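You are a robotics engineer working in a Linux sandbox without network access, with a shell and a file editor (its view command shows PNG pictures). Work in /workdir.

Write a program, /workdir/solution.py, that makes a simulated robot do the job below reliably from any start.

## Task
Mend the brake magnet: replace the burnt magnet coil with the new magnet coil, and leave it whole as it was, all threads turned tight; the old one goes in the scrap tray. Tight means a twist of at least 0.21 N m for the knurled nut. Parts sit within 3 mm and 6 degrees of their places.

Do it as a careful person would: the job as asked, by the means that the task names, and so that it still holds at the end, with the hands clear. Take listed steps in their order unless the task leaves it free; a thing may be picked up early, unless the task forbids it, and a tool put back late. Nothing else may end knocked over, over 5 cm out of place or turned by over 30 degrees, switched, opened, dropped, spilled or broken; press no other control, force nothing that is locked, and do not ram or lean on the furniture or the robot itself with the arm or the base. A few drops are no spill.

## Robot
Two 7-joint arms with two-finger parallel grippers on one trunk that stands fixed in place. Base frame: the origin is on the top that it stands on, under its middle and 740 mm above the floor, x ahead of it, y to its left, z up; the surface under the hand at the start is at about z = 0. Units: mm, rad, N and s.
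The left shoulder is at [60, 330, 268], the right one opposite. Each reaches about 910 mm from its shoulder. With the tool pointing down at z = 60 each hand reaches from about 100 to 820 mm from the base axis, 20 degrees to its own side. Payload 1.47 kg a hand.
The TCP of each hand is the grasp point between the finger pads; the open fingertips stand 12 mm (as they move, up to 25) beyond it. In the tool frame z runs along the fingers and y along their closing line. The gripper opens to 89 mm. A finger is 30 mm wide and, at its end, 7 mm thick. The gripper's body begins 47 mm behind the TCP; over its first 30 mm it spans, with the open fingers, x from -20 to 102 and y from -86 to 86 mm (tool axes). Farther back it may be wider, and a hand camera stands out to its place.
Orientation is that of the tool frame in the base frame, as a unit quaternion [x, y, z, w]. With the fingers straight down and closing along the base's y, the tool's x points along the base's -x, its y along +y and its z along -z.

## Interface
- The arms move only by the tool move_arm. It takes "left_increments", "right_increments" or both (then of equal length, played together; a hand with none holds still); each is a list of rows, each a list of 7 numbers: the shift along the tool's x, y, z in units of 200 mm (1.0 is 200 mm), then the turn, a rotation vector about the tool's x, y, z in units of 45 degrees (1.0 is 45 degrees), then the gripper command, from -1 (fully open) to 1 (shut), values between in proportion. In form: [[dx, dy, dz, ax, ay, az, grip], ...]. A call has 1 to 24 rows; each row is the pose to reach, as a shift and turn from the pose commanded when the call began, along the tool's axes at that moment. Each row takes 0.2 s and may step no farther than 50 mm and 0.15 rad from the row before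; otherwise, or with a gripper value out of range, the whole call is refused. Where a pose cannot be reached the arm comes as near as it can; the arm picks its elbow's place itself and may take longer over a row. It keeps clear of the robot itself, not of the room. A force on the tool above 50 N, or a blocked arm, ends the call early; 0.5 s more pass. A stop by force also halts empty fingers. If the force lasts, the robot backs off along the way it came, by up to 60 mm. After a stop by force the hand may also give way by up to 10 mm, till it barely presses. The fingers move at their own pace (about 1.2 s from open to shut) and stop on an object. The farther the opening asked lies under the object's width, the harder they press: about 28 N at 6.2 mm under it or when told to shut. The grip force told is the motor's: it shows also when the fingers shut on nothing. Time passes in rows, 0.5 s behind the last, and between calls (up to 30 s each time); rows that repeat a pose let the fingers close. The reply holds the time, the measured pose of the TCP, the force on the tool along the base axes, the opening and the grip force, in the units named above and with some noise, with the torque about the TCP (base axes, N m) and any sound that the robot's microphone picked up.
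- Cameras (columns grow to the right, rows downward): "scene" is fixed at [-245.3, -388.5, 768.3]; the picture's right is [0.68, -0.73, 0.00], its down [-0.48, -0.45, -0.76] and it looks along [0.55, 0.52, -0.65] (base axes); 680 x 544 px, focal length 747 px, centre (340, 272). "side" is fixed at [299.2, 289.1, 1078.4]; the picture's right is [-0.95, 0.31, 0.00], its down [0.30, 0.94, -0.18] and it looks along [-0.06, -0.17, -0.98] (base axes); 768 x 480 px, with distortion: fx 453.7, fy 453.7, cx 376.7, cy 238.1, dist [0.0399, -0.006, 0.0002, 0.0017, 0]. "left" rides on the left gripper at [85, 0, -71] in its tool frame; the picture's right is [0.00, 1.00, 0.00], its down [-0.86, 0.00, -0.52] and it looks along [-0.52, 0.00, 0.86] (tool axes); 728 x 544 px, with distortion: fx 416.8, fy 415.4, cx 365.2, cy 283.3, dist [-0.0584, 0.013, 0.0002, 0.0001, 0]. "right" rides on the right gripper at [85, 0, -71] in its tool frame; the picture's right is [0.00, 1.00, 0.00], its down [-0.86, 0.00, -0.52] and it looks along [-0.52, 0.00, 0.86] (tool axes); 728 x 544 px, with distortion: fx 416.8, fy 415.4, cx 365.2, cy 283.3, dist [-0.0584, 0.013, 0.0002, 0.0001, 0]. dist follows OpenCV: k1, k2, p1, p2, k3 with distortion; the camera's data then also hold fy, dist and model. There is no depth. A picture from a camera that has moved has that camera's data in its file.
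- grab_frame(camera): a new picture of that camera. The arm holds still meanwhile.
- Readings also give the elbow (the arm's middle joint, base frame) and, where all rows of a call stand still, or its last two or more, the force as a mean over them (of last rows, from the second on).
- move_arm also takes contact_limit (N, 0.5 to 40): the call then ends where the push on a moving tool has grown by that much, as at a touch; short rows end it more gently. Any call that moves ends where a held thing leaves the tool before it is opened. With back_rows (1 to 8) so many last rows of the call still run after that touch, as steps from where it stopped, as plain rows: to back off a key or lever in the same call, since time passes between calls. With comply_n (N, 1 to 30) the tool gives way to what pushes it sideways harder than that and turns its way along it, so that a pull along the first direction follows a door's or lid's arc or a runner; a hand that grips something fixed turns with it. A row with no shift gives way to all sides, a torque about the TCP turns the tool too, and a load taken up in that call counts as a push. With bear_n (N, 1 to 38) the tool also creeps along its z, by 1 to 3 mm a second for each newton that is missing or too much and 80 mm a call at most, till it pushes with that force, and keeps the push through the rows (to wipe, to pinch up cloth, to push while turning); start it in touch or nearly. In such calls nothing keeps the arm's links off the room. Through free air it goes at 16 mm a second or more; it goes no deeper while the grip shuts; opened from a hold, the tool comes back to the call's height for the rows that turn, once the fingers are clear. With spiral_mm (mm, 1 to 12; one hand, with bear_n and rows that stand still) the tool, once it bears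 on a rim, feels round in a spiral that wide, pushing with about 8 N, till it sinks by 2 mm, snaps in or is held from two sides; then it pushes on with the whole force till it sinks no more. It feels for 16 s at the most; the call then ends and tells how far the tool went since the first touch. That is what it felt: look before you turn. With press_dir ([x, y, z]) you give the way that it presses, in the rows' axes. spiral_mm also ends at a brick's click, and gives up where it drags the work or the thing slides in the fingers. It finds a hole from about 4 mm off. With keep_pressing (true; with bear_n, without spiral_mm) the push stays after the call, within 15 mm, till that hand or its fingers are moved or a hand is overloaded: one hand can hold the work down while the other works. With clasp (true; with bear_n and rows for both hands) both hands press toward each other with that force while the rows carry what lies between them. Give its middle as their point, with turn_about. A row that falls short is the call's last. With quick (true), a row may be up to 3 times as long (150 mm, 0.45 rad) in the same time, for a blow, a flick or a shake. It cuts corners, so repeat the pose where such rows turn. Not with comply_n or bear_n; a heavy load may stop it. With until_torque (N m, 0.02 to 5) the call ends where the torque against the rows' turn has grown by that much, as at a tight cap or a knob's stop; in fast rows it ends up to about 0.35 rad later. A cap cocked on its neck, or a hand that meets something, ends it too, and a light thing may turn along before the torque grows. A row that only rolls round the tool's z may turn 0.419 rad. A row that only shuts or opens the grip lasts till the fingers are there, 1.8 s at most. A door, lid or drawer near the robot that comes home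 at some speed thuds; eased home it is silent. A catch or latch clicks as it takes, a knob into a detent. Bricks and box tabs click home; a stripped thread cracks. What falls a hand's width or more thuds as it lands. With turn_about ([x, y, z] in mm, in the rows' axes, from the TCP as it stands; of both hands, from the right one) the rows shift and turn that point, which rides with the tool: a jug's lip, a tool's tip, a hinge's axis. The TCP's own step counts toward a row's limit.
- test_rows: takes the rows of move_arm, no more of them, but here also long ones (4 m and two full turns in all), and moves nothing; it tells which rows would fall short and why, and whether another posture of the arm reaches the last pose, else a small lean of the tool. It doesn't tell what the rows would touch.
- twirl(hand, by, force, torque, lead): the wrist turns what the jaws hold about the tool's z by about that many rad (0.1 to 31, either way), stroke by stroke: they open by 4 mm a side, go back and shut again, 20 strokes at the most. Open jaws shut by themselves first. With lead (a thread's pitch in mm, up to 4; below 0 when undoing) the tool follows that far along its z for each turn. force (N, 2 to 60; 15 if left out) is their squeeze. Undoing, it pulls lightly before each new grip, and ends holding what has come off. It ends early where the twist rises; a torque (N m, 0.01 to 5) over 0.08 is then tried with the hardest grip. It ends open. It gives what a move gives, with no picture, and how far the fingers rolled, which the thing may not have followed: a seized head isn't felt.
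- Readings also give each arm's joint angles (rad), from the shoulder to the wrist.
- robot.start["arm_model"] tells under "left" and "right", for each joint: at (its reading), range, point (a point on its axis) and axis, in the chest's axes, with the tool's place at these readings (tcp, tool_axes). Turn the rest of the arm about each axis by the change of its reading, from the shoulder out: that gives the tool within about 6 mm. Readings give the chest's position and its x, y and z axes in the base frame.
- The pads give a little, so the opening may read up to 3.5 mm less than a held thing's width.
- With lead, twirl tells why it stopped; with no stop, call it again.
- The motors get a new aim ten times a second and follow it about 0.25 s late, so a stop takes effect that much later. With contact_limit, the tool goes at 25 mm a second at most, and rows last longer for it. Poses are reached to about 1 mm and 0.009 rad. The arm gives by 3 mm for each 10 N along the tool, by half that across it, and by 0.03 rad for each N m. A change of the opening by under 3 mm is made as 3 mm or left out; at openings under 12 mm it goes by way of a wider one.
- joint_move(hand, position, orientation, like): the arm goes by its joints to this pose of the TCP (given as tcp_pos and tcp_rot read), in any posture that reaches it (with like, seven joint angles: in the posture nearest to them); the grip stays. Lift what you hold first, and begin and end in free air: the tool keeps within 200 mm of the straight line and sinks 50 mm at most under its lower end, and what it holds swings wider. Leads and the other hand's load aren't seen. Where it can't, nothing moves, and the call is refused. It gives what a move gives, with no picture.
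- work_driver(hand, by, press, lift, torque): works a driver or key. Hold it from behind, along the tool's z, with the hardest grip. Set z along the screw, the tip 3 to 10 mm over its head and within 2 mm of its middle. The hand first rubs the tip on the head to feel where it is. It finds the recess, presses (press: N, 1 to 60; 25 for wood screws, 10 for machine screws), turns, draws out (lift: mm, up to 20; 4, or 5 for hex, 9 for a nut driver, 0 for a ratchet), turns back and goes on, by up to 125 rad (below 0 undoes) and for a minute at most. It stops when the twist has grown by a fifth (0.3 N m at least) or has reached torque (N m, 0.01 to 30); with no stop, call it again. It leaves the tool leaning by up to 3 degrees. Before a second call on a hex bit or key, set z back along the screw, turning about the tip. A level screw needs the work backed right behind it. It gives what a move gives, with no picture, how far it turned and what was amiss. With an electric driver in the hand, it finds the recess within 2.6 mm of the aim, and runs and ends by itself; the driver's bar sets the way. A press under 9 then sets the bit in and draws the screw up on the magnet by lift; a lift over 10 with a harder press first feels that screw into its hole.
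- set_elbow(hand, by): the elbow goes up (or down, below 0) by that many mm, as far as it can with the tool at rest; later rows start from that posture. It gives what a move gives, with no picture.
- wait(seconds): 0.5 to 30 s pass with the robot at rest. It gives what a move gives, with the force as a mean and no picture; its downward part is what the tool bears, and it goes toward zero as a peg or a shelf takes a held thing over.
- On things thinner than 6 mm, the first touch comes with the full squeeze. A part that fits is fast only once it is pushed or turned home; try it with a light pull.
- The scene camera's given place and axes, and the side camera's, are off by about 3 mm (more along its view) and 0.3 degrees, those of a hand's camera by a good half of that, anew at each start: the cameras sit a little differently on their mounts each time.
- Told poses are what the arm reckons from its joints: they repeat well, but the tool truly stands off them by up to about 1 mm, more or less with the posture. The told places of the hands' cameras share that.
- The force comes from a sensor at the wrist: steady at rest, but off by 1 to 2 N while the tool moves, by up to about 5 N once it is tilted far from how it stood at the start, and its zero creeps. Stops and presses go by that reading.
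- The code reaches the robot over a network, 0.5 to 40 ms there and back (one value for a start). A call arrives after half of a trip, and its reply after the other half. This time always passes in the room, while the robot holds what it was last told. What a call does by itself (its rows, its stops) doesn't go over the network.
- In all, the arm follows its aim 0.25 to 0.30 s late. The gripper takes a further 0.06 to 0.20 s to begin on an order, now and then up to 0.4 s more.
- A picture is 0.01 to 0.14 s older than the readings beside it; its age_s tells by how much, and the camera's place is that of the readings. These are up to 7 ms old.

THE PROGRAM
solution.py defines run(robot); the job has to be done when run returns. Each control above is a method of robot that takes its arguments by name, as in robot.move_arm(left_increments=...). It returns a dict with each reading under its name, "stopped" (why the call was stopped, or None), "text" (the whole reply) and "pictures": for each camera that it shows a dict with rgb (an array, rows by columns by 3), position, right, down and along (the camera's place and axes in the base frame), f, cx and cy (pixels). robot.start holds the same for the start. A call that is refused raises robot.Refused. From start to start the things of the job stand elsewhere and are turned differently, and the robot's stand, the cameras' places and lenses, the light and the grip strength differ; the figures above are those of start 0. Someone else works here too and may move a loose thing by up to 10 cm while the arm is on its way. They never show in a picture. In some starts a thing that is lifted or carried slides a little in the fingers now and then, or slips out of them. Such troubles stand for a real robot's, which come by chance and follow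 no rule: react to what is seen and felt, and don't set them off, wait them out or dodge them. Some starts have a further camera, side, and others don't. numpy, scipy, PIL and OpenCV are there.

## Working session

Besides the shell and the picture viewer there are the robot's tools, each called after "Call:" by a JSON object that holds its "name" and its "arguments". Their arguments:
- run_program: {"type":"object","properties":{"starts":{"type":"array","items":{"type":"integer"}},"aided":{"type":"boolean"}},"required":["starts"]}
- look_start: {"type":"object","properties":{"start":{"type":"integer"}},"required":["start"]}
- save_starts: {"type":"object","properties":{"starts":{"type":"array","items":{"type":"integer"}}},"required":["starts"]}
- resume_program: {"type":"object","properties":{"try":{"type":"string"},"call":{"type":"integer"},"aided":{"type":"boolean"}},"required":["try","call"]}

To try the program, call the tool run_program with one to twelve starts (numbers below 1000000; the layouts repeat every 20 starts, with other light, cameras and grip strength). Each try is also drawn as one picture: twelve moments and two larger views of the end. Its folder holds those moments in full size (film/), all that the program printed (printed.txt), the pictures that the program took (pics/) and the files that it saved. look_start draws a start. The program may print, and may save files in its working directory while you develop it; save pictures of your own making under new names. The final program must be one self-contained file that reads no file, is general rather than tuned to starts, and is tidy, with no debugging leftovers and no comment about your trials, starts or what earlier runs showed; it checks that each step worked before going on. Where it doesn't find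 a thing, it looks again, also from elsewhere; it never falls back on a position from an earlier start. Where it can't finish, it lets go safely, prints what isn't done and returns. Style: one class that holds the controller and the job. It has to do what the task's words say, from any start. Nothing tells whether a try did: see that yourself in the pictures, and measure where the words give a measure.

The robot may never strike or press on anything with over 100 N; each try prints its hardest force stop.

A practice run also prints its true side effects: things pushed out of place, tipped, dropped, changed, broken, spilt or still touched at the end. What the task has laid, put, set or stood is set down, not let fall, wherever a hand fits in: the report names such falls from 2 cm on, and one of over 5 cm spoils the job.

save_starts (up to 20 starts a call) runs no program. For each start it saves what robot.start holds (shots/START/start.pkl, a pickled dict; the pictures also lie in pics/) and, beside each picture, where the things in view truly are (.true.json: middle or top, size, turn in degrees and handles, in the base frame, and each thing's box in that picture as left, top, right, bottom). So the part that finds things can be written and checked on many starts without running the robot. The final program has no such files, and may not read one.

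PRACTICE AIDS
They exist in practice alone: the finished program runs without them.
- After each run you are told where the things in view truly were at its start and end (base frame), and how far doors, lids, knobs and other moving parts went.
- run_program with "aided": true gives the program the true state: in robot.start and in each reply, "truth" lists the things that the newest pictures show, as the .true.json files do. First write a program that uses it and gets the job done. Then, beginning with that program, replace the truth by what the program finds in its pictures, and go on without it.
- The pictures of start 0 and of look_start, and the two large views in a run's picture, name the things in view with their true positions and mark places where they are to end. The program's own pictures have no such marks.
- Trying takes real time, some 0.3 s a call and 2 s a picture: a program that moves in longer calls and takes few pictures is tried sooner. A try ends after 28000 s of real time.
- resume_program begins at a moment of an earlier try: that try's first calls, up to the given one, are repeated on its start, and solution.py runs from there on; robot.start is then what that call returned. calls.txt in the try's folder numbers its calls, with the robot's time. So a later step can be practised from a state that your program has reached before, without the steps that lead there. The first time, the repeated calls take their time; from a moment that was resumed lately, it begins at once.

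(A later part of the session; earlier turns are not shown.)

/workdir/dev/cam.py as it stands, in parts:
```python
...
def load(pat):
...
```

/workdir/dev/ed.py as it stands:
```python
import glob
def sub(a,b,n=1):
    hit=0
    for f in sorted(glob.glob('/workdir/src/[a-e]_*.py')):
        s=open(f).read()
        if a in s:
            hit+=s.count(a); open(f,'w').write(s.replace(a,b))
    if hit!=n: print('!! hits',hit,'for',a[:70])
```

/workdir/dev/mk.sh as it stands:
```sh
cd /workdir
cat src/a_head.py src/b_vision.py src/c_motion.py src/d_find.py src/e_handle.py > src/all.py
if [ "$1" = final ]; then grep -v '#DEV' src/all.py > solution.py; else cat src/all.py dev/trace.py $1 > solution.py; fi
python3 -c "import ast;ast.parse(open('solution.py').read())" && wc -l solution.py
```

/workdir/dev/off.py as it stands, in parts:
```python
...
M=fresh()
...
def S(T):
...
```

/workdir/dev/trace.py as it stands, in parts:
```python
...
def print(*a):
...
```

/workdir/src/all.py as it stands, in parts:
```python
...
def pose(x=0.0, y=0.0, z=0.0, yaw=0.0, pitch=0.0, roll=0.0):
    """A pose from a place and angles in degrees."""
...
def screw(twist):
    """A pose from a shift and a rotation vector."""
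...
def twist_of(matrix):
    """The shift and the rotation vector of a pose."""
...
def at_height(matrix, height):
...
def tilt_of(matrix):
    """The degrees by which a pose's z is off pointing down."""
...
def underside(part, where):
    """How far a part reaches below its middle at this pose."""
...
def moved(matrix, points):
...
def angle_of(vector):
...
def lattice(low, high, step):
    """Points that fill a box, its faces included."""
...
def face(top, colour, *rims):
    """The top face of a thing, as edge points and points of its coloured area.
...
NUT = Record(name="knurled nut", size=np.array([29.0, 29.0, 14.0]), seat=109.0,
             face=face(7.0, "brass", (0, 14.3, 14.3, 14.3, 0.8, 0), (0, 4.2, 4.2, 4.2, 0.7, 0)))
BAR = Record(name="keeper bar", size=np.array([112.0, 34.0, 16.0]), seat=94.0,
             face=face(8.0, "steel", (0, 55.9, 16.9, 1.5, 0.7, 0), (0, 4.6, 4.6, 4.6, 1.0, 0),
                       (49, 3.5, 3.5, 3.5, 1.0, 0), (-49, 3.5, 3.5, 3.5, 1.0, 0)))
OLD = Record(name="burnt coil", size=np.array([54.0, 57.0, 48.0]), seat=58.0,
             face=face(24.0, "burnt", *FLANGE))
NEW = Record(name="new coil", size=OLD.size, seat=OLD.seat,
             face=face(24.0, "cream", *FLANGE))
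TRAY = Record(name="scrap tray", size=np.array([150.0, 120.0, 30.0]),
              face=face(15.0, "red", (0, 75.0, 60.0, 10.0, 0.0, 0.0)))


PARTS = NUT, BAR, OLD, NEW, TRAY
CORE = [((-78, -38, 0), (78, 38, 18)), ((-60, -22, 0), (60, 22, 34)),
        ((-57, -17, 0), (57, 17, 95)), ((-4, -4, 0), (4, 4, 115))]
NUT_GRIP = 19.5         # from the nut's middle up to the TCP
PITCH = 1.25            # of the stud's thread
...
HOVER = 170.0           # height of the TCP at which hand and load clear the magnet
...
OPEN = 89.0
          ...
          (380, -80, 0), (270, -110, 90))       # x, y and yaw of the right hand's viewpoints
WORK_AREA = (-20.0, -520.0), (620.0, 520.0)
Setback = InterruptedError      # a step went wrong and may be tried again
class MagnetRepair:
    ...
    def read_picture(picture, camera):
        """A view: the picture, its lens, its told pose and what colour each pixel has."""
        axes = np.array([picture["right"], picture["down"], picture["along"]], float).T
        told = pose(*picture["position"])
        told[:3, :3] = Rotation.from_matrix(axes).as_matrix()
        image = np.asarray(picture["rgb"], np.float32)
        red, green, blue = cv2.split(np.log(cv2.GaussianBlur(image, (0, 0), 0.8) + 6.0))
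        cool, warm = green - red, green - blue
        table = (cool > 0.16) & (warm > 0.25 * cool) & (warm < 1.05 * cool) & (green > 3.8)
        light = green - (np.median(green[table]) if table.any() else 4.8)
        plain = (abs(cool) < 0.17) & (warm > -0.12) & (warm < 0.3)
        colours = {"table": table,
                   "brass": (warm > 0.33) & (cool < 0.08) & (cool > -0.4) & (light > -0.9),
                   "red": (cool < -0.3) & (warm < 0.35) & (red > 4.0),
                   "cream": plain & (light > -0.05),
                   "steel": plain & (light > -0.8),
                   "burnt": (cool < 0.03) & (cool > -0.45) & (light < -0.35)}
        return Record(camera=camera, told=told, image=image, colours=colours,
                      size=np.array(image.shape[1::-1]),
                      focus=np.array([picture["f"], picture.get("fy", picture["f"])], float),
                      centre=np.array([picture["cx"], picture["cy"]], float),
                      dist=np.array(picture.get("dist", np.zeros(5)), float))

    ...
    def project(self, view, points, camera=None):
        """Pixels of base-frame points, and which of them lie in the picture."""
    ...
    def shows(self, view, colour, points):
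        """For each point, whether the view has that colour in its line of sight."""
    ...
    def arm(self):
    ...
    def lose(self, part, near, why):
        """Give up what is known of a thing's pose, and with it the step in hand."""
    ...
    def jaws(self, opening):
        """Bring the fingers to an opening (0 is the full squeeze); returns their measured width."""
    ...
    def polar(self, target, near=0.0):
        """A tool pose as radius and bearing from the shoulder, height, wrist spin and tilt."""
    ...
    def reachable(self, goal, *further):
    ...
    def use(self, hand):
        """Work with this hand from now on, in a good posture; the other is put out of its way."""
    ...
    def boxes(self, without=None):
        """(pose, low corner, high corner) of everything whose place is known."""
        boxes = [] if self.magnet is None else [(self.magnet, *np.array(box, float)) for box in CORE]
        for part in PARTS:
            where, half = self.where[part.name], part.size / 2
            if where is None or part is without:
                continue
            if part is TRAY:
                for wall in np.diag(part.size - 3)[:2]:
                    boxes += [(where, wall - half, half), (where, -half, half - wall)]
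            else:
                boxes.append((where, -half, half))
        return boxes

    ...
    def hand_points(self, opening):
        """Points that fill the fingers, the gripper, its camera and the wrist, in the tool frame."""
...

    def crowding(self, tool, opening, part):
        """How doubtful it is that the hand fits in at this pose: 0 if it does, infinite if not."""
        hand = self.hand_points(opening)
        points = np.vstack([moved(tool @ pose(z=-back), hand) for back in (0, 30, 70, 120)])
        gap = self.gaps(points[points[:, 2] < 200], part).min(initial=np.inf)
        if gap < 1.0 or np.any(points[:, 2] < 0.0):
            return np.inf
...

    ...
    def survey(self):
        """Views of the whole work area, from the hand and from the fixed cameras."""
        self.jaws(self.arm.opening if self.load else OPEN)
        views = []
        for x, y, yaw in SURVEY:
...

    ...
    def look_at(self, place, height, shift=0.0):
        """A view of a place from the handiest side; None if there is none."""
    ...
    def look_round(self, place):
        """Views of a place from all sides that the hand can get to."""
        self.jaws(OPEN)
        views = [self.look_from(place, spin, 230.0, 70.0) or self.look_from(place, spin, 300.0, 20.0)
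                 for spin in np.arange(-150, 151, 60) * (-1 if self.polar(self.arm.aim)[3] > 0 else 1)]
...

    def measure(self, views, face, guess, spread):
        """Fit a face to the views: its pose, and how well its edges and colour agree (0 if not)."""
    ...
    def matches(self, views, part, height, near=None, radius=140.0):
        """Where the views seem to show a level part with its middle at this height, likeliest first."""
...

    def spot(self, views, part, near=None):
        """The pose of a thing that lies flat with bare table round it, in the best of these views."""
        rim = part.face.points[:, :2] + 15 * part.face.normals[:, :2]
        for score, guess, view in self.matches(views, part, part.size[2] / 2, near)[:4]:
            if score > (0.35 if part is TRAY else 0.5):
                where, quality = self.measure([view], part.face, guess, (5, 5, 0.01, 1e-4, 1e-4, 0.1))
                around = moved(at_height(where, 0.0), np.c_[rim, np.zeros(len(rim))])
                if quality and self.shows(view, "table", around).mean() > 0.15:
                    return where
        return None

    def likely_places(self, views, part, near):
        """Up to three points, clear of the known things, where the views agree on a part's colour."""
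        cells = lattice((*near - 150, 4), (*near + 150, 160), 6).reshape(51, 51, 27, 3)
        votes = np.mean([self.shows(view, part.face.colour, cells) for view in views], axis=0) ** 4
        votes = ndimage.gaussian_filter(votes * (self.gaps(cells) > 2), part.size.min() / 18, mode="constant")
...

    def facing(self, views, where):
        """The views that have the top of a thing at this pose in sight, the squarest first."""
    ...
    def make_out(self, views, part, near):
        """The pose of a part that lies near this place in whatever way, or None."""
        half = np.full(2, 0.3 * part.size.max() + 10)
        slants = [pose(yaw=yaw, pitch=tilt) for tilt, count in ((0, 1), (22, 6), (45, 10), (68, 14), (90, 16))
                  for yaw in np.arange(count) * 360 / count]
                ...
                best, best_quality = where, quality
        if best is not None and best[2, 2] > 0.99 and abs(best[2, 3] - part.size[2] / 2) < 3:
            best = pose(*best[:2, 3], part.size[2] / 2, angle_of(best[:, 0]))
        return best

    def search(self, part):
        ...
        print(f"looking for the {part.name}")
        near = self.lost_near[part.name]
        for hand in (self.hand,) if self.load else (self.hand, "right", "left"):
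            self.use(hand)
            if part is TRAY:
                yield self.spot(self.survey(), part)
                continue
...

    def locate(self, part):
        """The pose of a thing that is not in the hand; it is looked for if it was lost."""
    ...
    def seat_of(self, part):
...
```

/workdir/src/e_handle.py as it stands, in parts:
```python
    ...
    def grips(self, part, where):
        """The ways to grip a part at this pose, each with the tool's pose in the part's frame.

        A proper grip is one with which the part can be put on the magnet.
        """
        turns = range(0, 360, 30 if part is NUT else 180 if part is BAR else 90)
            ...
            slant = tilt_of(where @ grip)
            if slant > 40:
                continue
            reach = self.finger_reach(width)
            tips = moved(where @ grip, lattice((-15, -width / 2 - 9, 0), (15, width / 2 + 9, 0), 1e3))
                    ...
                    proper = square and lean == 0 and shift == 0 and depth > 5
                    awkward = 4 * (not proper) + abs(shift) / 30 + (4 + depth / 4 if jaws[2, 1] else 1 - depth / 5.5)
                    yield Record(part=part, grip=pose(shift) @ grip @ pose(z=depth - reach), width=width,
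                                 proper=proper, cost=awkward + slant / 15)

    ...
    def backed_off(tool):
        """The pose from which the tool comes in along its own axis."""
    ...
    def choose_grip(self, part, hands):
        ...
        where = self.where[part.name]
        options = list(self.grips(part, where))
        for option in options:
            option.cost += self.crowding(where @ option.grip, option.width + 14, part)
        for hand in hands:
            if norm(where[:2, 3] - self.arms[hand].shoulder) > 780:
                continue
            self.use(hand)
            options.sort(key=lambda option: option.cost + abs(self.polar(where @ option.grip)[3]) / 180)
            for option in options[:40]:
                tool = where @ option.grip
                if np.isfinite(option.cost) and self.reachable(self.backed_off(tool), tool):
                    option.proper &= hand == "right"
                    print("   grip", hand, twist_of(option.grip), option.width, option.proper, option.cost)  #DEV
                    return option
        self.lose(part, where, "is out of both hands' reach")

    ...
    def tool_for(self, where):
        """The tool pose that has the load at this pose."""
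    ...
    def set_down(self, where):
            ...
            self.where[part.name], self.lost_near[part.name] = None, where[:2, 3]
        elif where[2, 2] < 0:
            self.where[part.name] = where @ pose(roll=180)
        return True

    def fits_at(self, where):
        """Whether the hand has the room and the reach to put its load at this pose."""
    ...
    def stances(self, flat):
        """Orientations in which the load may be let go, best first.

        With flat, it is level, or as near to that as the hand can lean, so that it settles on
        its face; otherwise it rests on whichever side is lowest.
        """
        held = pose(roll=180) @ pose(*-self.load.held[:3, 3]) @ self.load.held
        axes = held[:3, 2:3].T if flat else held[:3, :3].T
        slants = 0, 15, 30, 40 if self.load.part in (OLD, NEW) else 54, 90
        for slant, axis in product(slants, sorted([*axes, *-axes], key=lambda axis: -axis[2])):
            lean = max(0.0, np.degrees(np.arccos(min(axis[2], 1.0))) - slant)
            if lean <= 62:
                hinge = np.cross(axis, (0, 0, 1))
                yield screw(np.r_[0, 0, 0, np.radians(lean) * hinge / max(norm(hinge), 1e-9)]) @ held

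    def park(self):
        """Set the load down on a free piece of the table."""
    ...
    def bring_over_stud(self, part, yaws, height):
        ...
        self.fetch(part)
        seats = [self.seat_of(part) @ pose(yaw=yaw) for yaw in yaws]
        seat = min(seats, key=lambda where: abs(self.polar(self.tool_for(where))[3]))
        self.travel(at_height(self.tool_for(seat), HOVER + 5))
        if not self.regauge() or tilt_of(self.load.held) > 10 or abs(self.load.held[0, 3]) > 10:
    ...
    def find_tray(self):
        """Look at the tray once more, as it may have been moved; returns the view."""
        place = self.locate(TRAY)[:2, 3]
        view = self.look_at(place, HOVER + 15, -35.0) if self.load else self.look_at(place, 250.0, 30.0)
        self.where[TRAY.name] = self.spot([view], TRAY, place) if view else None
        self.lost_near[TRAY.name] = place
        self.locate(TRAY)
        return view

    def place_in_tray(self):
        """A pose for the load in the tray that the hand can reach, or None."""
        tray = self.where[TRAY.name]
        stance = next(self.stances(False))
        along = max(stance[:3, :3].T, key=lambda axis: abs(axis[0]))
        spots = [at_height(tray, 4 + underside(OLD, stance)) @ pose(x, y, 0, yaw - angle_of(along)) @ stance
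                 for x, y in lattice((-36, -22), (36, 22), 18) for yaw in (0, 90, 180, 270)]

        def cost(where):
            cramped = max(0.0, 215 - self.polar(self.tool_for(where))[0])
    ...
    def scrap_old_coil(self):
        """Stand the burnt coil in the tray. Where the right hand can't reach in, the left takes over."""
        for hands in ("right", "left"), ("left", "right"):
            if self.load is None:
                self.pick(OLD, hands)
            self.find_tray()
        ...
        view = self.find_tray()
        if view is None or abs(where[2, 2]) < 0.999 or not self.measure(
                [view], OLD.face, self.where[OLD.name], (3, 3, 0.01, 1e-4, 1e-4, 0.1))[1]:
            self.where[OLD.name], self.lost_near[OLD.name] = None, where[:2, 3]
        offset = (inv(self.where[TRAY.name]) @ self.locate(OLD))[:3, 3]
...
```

View /workdir/view/m.png

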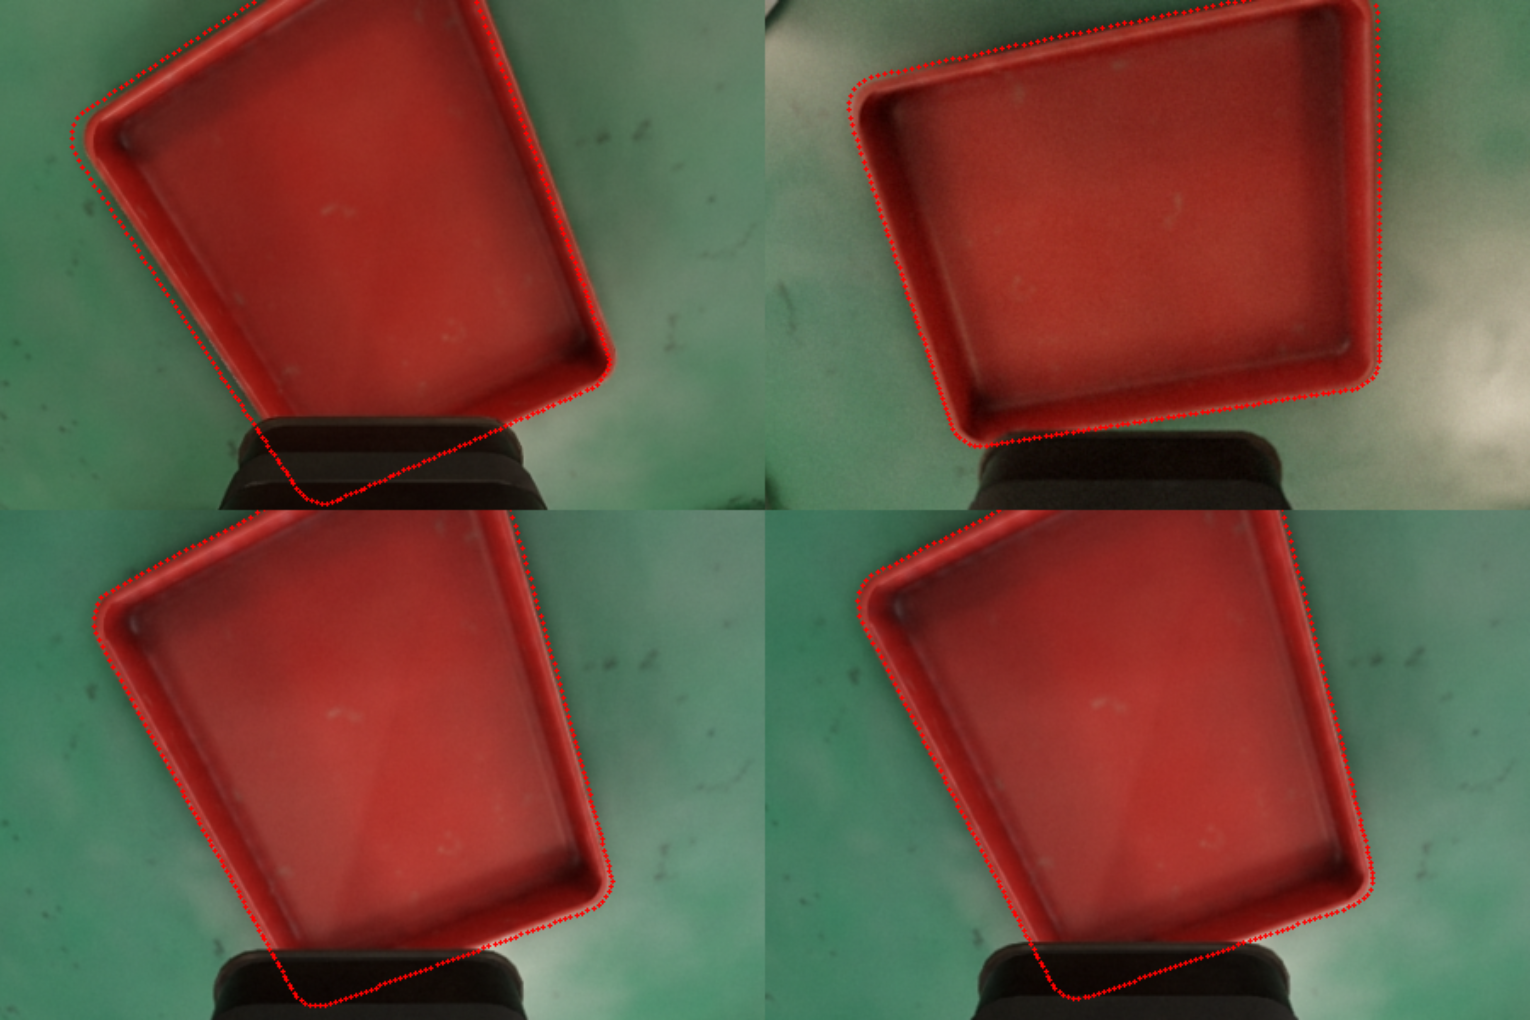

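```bash
cd /workdir && cp -r src src_v2a && cat > /tmp/e.py <<'EOF'
exec(open('/workdir/dev/ed.py').read())
# tray model and floor
sub('''face=face(15.0, "red", (0, 75.0, 60.0, 10.0, 0.0, 0.0)))


PARTS''','''face=face(15.0, "red", (0, 74.8, 59.8, 9.0, 1.5, 0.0)))
PARTS''')
sub('''                for wall in np.diag(part.size - 3)[:2]:
                    boxes += [(where, wall - half, half), (where, -half, half - wall)]
''','''                inner = np.diag(part.size - 3)
                boxes += [(where, wall - half, half) for wall in inner[:2]]
                boxes += [(where, -half, half - wall) for wall in inner]
''')
sub('''        cells = lattice((*near - 150, 4), (*near + 150, 160), 6).reshape(51, 51, 27, 3)
''','''        cells = lattice((-150, -150, 4), (150, 150, 160), 6).reshape(51, 51, 27, 3) + (*near, 0)
''')
sub('''        half = np.full(2, 0.3 * part.size.max() + 10)
''','''        if len(views) < 2:
            return None
        half = np.full(2, 0.3 * part.size.max() + 10)
''')
# forearm
sub('''    def crowding(self, tool, opening, part):
        """How doubtful it is that the hand fits in at this pose: 0 if it does, infinite if not."""
        hand = self.hand_points(opening)
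        points = np.vstack([moved(tool @ pose(z=-back), hand) for back in (0, 30, 70, 120)])
''','''    def crowding(self, tool, opening, part, hand=None):
        """How doubtful it is that hand and forearm fit in at this pose: 0 if they do, infinite if not."""
        body, wrist = self.hand_points(opening), moved(tool, np.array([0, 0, -180]))
        inward = pose(*wrist, angle_of(self.arms[hand or self.hand].shoulder - wrist[:2]), pitch=-10)
        points = np.vstack([moved(tool @ pose(z=-back), body) for back in (0, 30, 70, 120)]
                           + [moved(inward, lattice((60, -60, -10), (300, 60, 20), 15))])
''')
# which way up
sub('''    def spot(self, views, part, near=None):
        """The pose of a thing that lies flat with bare table round it, in the best of these views."""
        rim = part.face.points[:, :2] + 15 * part.face.normals[:, :2]
        for score, guess, view in self.matches(views, part, part.size[2] / 2, near)[:4]:
            if score > (0.35 if part is TRAY else 0.5):
                where, quality = self.measure([view], part.face, guess, (5, 5, 0.01, 1e-4, 1e-4, 0.1))
                around = moved(at_height(where, 0.0), np.c_[rim, np.zeros(len(rim))])
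                if quality and self.shows(view, "table", around).mean() > 0.15:
                    return where
        return None
''','''    def shows_tabs(self, view, where):
        """Whether a view shows the two brass terminals on the top of the new coil at this pose."""
        def warmth(points):
            pixels, inside = self.project(view, moved(where, points))
            column, row = np.where(inside[:, None], pixels, 0).round().astype(int).T
            return view.warm[row, column]

        flange = np.median(warmth(np.c_[NEW.face.area, np.full(len(NEW.face.area), NEW.face.top)]))
        return all(warmth(lattice(*TAB, 0.5) * (sign, sign, 1)).max() > flange + 0.04 for sign in (1, -1))

    def way_up(self, views, part, where):
        """The pose of a part whose face was seen here. Only the new coil's top and bottom differ."""
        if part is NEW and not any(self.shows_tabs(view, where) for view in views):
            return where @ pose(roll=180)
        return where

    def spot(self, views, part, near=None):
        """The pose of a thing that lies flat with bare table round it, in the best of these views."""
        rim = part.face.points[:, :2] + 15 * part.face.normals[:, :2]
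        for score, guess, view in self.matches(views, part, part.size[2] / 2, near)[:4]:
            if score > (0.35 if part is TRAY else 0.5):
                where, quality = self.measure([view], part.face, guess, (5, 5, 0.01, 1e-4, 1e-4, 0.1))
                around = moved(at_height(where, 0.0), np.c_[rim, np.zeros(len(rim))])
                if quality and (part is TRAY or self.shows(view, "table", around).mean() > 0.15):
                    return self.way_up([view], part, where)
        return None
''')
sub('''        return Record(camera=camera, told=told, image=image, colours=colours,''','''        return Record(camera=camera, told=told, image=image, colours=colours, warm=warm,''')
sub('''NUT_GRIP = 19.5 ''','''TAB = (18.5, 20.0, 24.0), (21.5, 23.0, 25.5)        # a box round one of a coil's two terminals
NUT_GRIP = 19.5 ''')
sub('''        if best is not None and best[2, 2] > 0.99 and abs(best[2, 3] - part.size[2] / 2) < 3:
            best = pose(*best[:2, 3], part.size[2] / 2, angle_of(best[:, 0]))
        return best
''','''        if best is None:
            return None
        if best[2, 2] > 0.99 and abs(best[2, 3] - part.size[2] / 2) < 3:
            best = pose(*best[:2, 3], part.size[2] / 2, angle_of(best[:, 0]))
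        return self.way_up(self.facing(views, best)[:4], part, best)
''')
sub('''        near = self.lost_near[part.name]
        for hand in (self.hand,) if self.load else (self.hand, "right", "left"):
''','''        near = self.lost_near[part.name]
        if self.load:
            self.park()
        for hand in (self.hand, "right", "left"):
''')
sub('''        self.jaws(self.arm.opening if self.load else OPEN)
''','''        self.jaws(OPEN)
''')
# grips
sub('''        A proper grip is one with which the part can be put on the magnet.
''','''        A proper grip is one with which the part can be put on the magnet. The others cost more
        the more the hand must lean, to take the part and then to set it down the right way up.
''')
sub('''            if slant > 40:
                continue
''','''            if slant > 47:
                continue
            off = tilt_of(grip) if part is NEW else 90 - abs(90 - tilt_of(grip))
            leaning = (slant / 30) ** 2 + ((off - 90 * (off > 110)) / 30) ** 2
''')
sub('''                    awkward = 4 * (not proper) + abs(shift) / 30 + (4 + depth / 4 if jaws[2, 1] else 1 - depth / 5.5)
''','''                    awkward = 4 * (not proper) + abs(shift) / 30 + (depth / 4 if jaws[2, 1] else 1 - depth / 5.5)
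''')
sub('''proper=proper, cost=awkward + slant / 15)''','''proper=proper, cost=awkward + leaning)''')
sub('''        options = list(self.grips(part, where))
        for option in options:
            option.cost += self.crowding(where @ option.grip, option.width + 14, part)
        for hand in hands:
            if norm(where[:2, 3] - self.arms[hand].shoulder) > 780:
                continue
            self.use(hand)
            options.sort(key=lambda option: option.cost + abs(self.polar(where @ option.grip)[3]) / 180)
            for option in options[:40]:
                tool = where @ option.grip
                if np.isfinite(option.cost) and self.reachable(self.backed_off(tool), tool):
                    option.proper &= hand == "right"
                    print("   grip", hand, twist_of(option.grip), option.width, option.proper, option.cost)  #DEV
                    return option
''','''        hands = [hand for hand in hands if norm(where[:2, 3] - self.arms[hand].shoulder) < 780]
        for (least, most), hand in product(((0, 5), (5, 12), (12, 60)), hands):
            options = list(self.grips(part, where))
            for option in options:
                option.cost += self.crowding(where @ option.grip, option.width + 14, part, hand)
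            options = [option for option in options if least <= option.cost < most]
            if options:
                self.use(hand)
            options.sort(key=lambda option: option.cost + abs(self.polar(where @ option.grip)[3]) / 180)
            for option in options[:24]:
                if self.reachable(self.backed_off(where @ option.grip), where @ option.grip):
                    option.proper &= hand == "right"
                    print("   grip", hand, twist_of(option.grip), option.width, option.proper, option.cost)  #DEV
                    return option
''')
sub('''        elif where[2, 2] < 0:
''','''        elif where[2, 2] < 0 and part is not NEW:
''')
sub('''        With flat, it is level, or as near to that as the hand can lean, so that it settles on
        its face; otherwise it rests on whichever side is lowest.
        """
        held = pose(roll=180) @ pose(*-self.load.held[:3, 3]) @ self.load.held
        axes = held[:3, 2:3].T if flat else held[:3, :3].T
        slants = 0, 15, 30, 40 if self.load.part in (OLD, NEW) else 54, 90
        for slant, axis in product(slants, sorted([*axes, *-axes], key=lambda axis: -axis[2])):
            lean = max(0.0, np.degrees(np.arccos(min(axis[2], 1.0))) - slant)
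            if lean <= 62:
                hinge = np.cross(axis, (0, 0, 1))
                yield screw(np.r_[0, 0, 0, np.radians(lean) * hinge / max(norm(hinge), 1e-9)]) @ held
''','''        It rests on a side, or as near to that as the hand can lean, so that it settles there.
        With flat, the side that it has to stand on comes before the others.
        """
        part, held = self.load.part, pose(roll=180) @ pose(*-self.load.held[:3, 3]) @ self.load.held
        x, y, z = held[:3, :3].T
        proper, others = [z] if part is NEW else [z, -z], [x, -x, y, -y]
        slants = 0, 15, 30, 38 if part in (OLD, NEW) else 54
        for ups in (proper, others) if flat else (proper + others,):
            for slant, up in product(slants, sorted(ups, key=lambda up: -up[2])):
                lean = max(0.0, np.degrees(np.arccos(min(up[2], 1.0))) - slant)
                if lean <= 62 and (lean or not slant):
                    hinge = np.cross(up, (0, 0, 1))
                    yield screw(np.r_[0, 0, 0, np.radians(lean) * hinge / max(norm(hinge), 1e-9)]) @ held
        yield held
''')
sub('''        seats = [self.seat_of(part) @ pose(yaw=yaw) for yaw in yaws]
        seat = min(seats, key=lambda where: abs(self.polar(self.tool_for(where))[3]))
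''','''        seats = [self.seat_of(part) @ pose(yaw=yaw) for yaw in yaws]
        seat = next((seat for seat in seats if self.fits_at(pose(z=height) @ seat)), seats[0])
''')
sub('''        place = self.locate(TRAY)[:2, 3]
        view = self.look_at(place, HOVER + 15, -35.0) if self.load else self.look_at(place, 250.0, 30.0)
        self.where[TRAY.name] = self.spot([view], TRAY, place) if view else None
        self.lost_near[TRAY.name] = place
        self.locate(TRAY)
        return view
''','''        tray = self.where[TRAY.name]
        view = self.look_at(tray[:2, 3], 215.0, -25.0 if self.load else 0.0)
        self.where[TRAY.name] = self.spot([view], TRAY, tray[:2, 3]) if view else None
        if self.where[TRAY.name] is None:
            self.lose(TRAY, tray, "is not where it was")
        return view
''')
sub('''        for hands in ("right", "left"), ("left", "right"):
            if self.load is None:
''','''        self.locate(TRAY)
        for hands in ("right", "left"), ("left", "right"):
            if self.load is None:
''')
sub('''        if view is None or abs(where[2, 2]) < 0.999 or not self.measure(
                [view], OLD.face, self.where[OLD.name], (3, 3, 0.01, 1e-4, 1e-4, 0.1))[1]:
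''','''        if abs(where[2, 2]) < 0.999 or not self.measure([view], OLD.face, self.where[OLD.name], LEVEL)[1]:
''')
sub('''guess, (5, 5, 0.01, 1e-4, 1e-4, 0.1))''','''guess, LEVEL)''')
sub('''WORK_AREA = ''','''LEVEL = 5, 5, 0.01, 1e-4, 1e-4, 0.1                 # how far a fit may move a thing that lies flat
WORK_AREA = ''')
EOF
python3 /tmp/e.py && sh dev/mk.sh && cat dev/t_grip.py
```

```text
1319 solution.py
exec(open('/workdir/dev/off.py').read())
for part in (NUT,BAR,NEW):
  for where in (pose(300,0,part.size[2]/2,20),pose(300,0,part.size[1]/2,20,0,90)):
    t=time.time(); g=list(M.grips(part,where)); c=[M.crowding(where@o.grip,o.width+14,part) for o in g]
    o=min(g,key=lambda o:o.cost); print(part.name,len(g),np.isfinite(c).sum(),sum(o.proper for o in g),S(where@o.grip),o.width,o.cost,time.time()-t)
    o.held=inv(o.grip); M.load=o
    print('   ',[(round(tilt_of(M.tool_for(s))),round(tilt_of(s)),bool(np.isfinite(M.crowding(pose(z=1.5)@M.tool_for(pose(300,0,underside(part,s))@s),o.width+14,part)))) for s in M.stances(True)])
```

```bash
cd /workdir && cat > /tmp/e.py <<'EOF'
exec(open('/workdir/dev/ed.py').read())
sub('''                if lean <= 62 and (lean or not slant):''','''                if lean <= 62:''')
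EOF
python3 /tmp/e.py; cat > dev/t_grip.py <<'EOF'
exec(open('/workdir/dev/off.py').read())
M.strange[:]=False
for part in (NUT,BAR,NEW):
  for where in (pose(300,0,part.size[2]/2,20),pose(300,0,part.size[1]/2,20,0,90),pose(300,0,part.size[0]/2,20,90,0),pose(300,0,part.size[2]/2,20,0,180)):
    t=time.time(); g=list(M.grips(part,where)); c=[M.crowding(where@o.grip,o.width+14,part) for o in g]
    o=min(g,key=lambda o:o.cost); print(part.name,len(g),np.isfinite(c).sum(),sum(o.proper for o in g),S(where@o.grip),o.width,round(o.cost,1),round(time.time()-t,2))
    o.held=inv(o.grip); M.load=o
    print('   ',[(round(tilt_of(M.tool_for(s))),180-round(tilt_of(s)),bool(np.isfinite(M.crowding(pose(z=1.5)@M.tool_for(pose(300,0,underside(part,s))@s),o.width+14,part)))) for s in M.stances(True)][:8])
EOF
python3 dev/t_grip.py; sh dev/mk.sh
```

```text
knurled nut 108 108 12 [300.   -0.   26.5] [-130.    0. -180.] 29.0 0.0 0.29
    [(0, 0, True), (0, 0, True), (0, 0, True), (0, 0, True), (60, 60, False), (60, 60, False), (60, 60, False), (60, 60, False)]
knurled nut 92 84 0 [303.33  -9.16  31.39] [ 110.  -30. -180.] 29.0 9.0 0.24
    [(60, 0, False), (45, 15, False), (30, 30, True), (6, 54, True), (30, 90, True), (15, 75, True), (0, 60, True), (60, 76, False)]
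knurled nut 92 84 0 [309.16   3.33  31.39] [ 20.  30. 180.] 29.0 9.0 0.24
    [(60, 0, False), (45, 15, False), (30, 30, True), (6, 54, True), (30, 90, True), (15, 75, True), (0, 60, True), (60, 76, False)]
knurled nut 108 108 0 [300.    0.   26.5] [-10.  -0. 180.] 29.0 4.0 0.3
    [(0, 180, True), (0, 180, True), (0, 180, True), (0, 180, True), (60, 120, False), (60, 120, False), (60, 120, False), (60, 120, False)]
keeper bar 54 54 2 [300.     0.    27.06] [ 20.   0. 180.] 34.0 0.0 0.14
    [(0, 0, True), (0, 0, True), (0, 0, True), (0, 0, True), (60, 60, True), (60, 60, False), (60, 60, False), (60, 60, False)]
keeper bar 126 108 0 [300.   0.  45.] [-160.    0. -180.] 16.0 12.2 0.3
    [(60, 150, False), (60, 30, False), (36, 126, True), (36, 54, True), (0, 90, True), (0, 90, True), (0, 90, True), (60, 90, True)]
keeper bar 252 248 0 [312.66   4.61  69.47] [ 20.  45. 180.] 34.0 8.5 0.64
    [(45, 0, False), (30, 15, True), (15, 30, True), (0, 45, True), (45, 90, True), (30, 75, True), (15, 60, True), (60, 69, True)]
keeper bar 54 54 0 [300.     0.    27.06] [-160.   -0. -180.] 34.0 4.0 0.14
    [(0, 180, True), (0, 180, True), (0, 180, True), (0, 180, True), (60, 120, False), (60, 120, False), (60, 120, False), (60, 120, True)]
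new coil 84 74 2 [300.    0.   40.5] [ 20.   0. 180.] 57.0 0.0 0.2
    [(0, 0, True), (0, 0, True), (0, 0, True), (0, 0, True), (60, 60, True), (60, 60, False), (60, 60, False), (60, 60, False)]
new coil 84 80 0 [297.12   7.91  43.08] [ 110.   30. -180.] 54.0 6.0 0.21
    [(30, 90, True), (15, 105, True), (0, 120, True), (60, 104, False), (60, 104, False), (0, 120, True), (52, 108, True), (52, 108, True)]
new coil 84 80 0 [292.25  -2.82  41.29] [-160.   30. -180.] 57.0 6.0 0.21
    [(30, 90, True), (15, 105, True), (0, 120, True), (60, 104, False), (60, 104, False), (0, 120, True), (52, 108, True), (52, 108, True)]
new coil 84 74 0 [304.07 -11.19  35.9 ] [110. -45. 180.] 54.0 8.5 0.2
    [(45, 90, True), (30, 105, True), (15, 120, True), (60, 111, False), (60, 111, False), (7, 128, True), (52, 116, True), (52, 116, True)]
1319 solution.py
```

Call:
{"name": "run_program", "arguments": {"starts": [4], "aided": true}}

```text
start 4: the program ran to its end; ended at 533 s after 281 calls; force stops 0; side effects: none; picture: runs/018_start4/film.png
truly, at the start (base frame, mm): magnet coil middle [126.0, 145.0, 24.0], turned 163.0 degrees; keeper bar middle [245.0, -100.0, 94.0], turned -90.0 degrees; knurled nut middle [245.0, -100.0, 109.0], turned -90.0 degrees; burnt magnet coil middle [245.0, -100.0, 58.0], turned -90.0 degrees; scrap tray top [250.0, -350.0, 4.0], turned -90.0 degrees; brake motor middle [599.0, -470.0, 82.0], turned -82.0 degrees; end shield middle [325.0, -580.0, 12.0], turned 4.0 degrees; leaflet middle [543.0, -67.0, 133.0], turned -83.0 degrees; scrap tray middle [250.0, -350.0, 15.0], turned -90.0 degrees
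truly, at the end (base frame, mm): magnet coil middle [245.0, -100.0, 58.0], turned 90.0 degrees; keeper bar middle [245.0, -100.0, 94.0], turned -90.0 degrees; knurled nut middle [245.0, -100.0, 109.0], turned -167.0 degrees; burnt magnet coil middle [274.0, -350.0, 28.0], turned -180.0 degrees; scrap tray top [250.0, -350.0, 4.0], turned -90.0 degrees; leaflet middle [543.0, -67.0, 133.0], turned -83.0 degrees; scrap tray middle [250.0, -350.0, 15.0], turned -90.0 degrees
trying again: the knurled nut was missed
the nut took a twist of 0.29 N m
```

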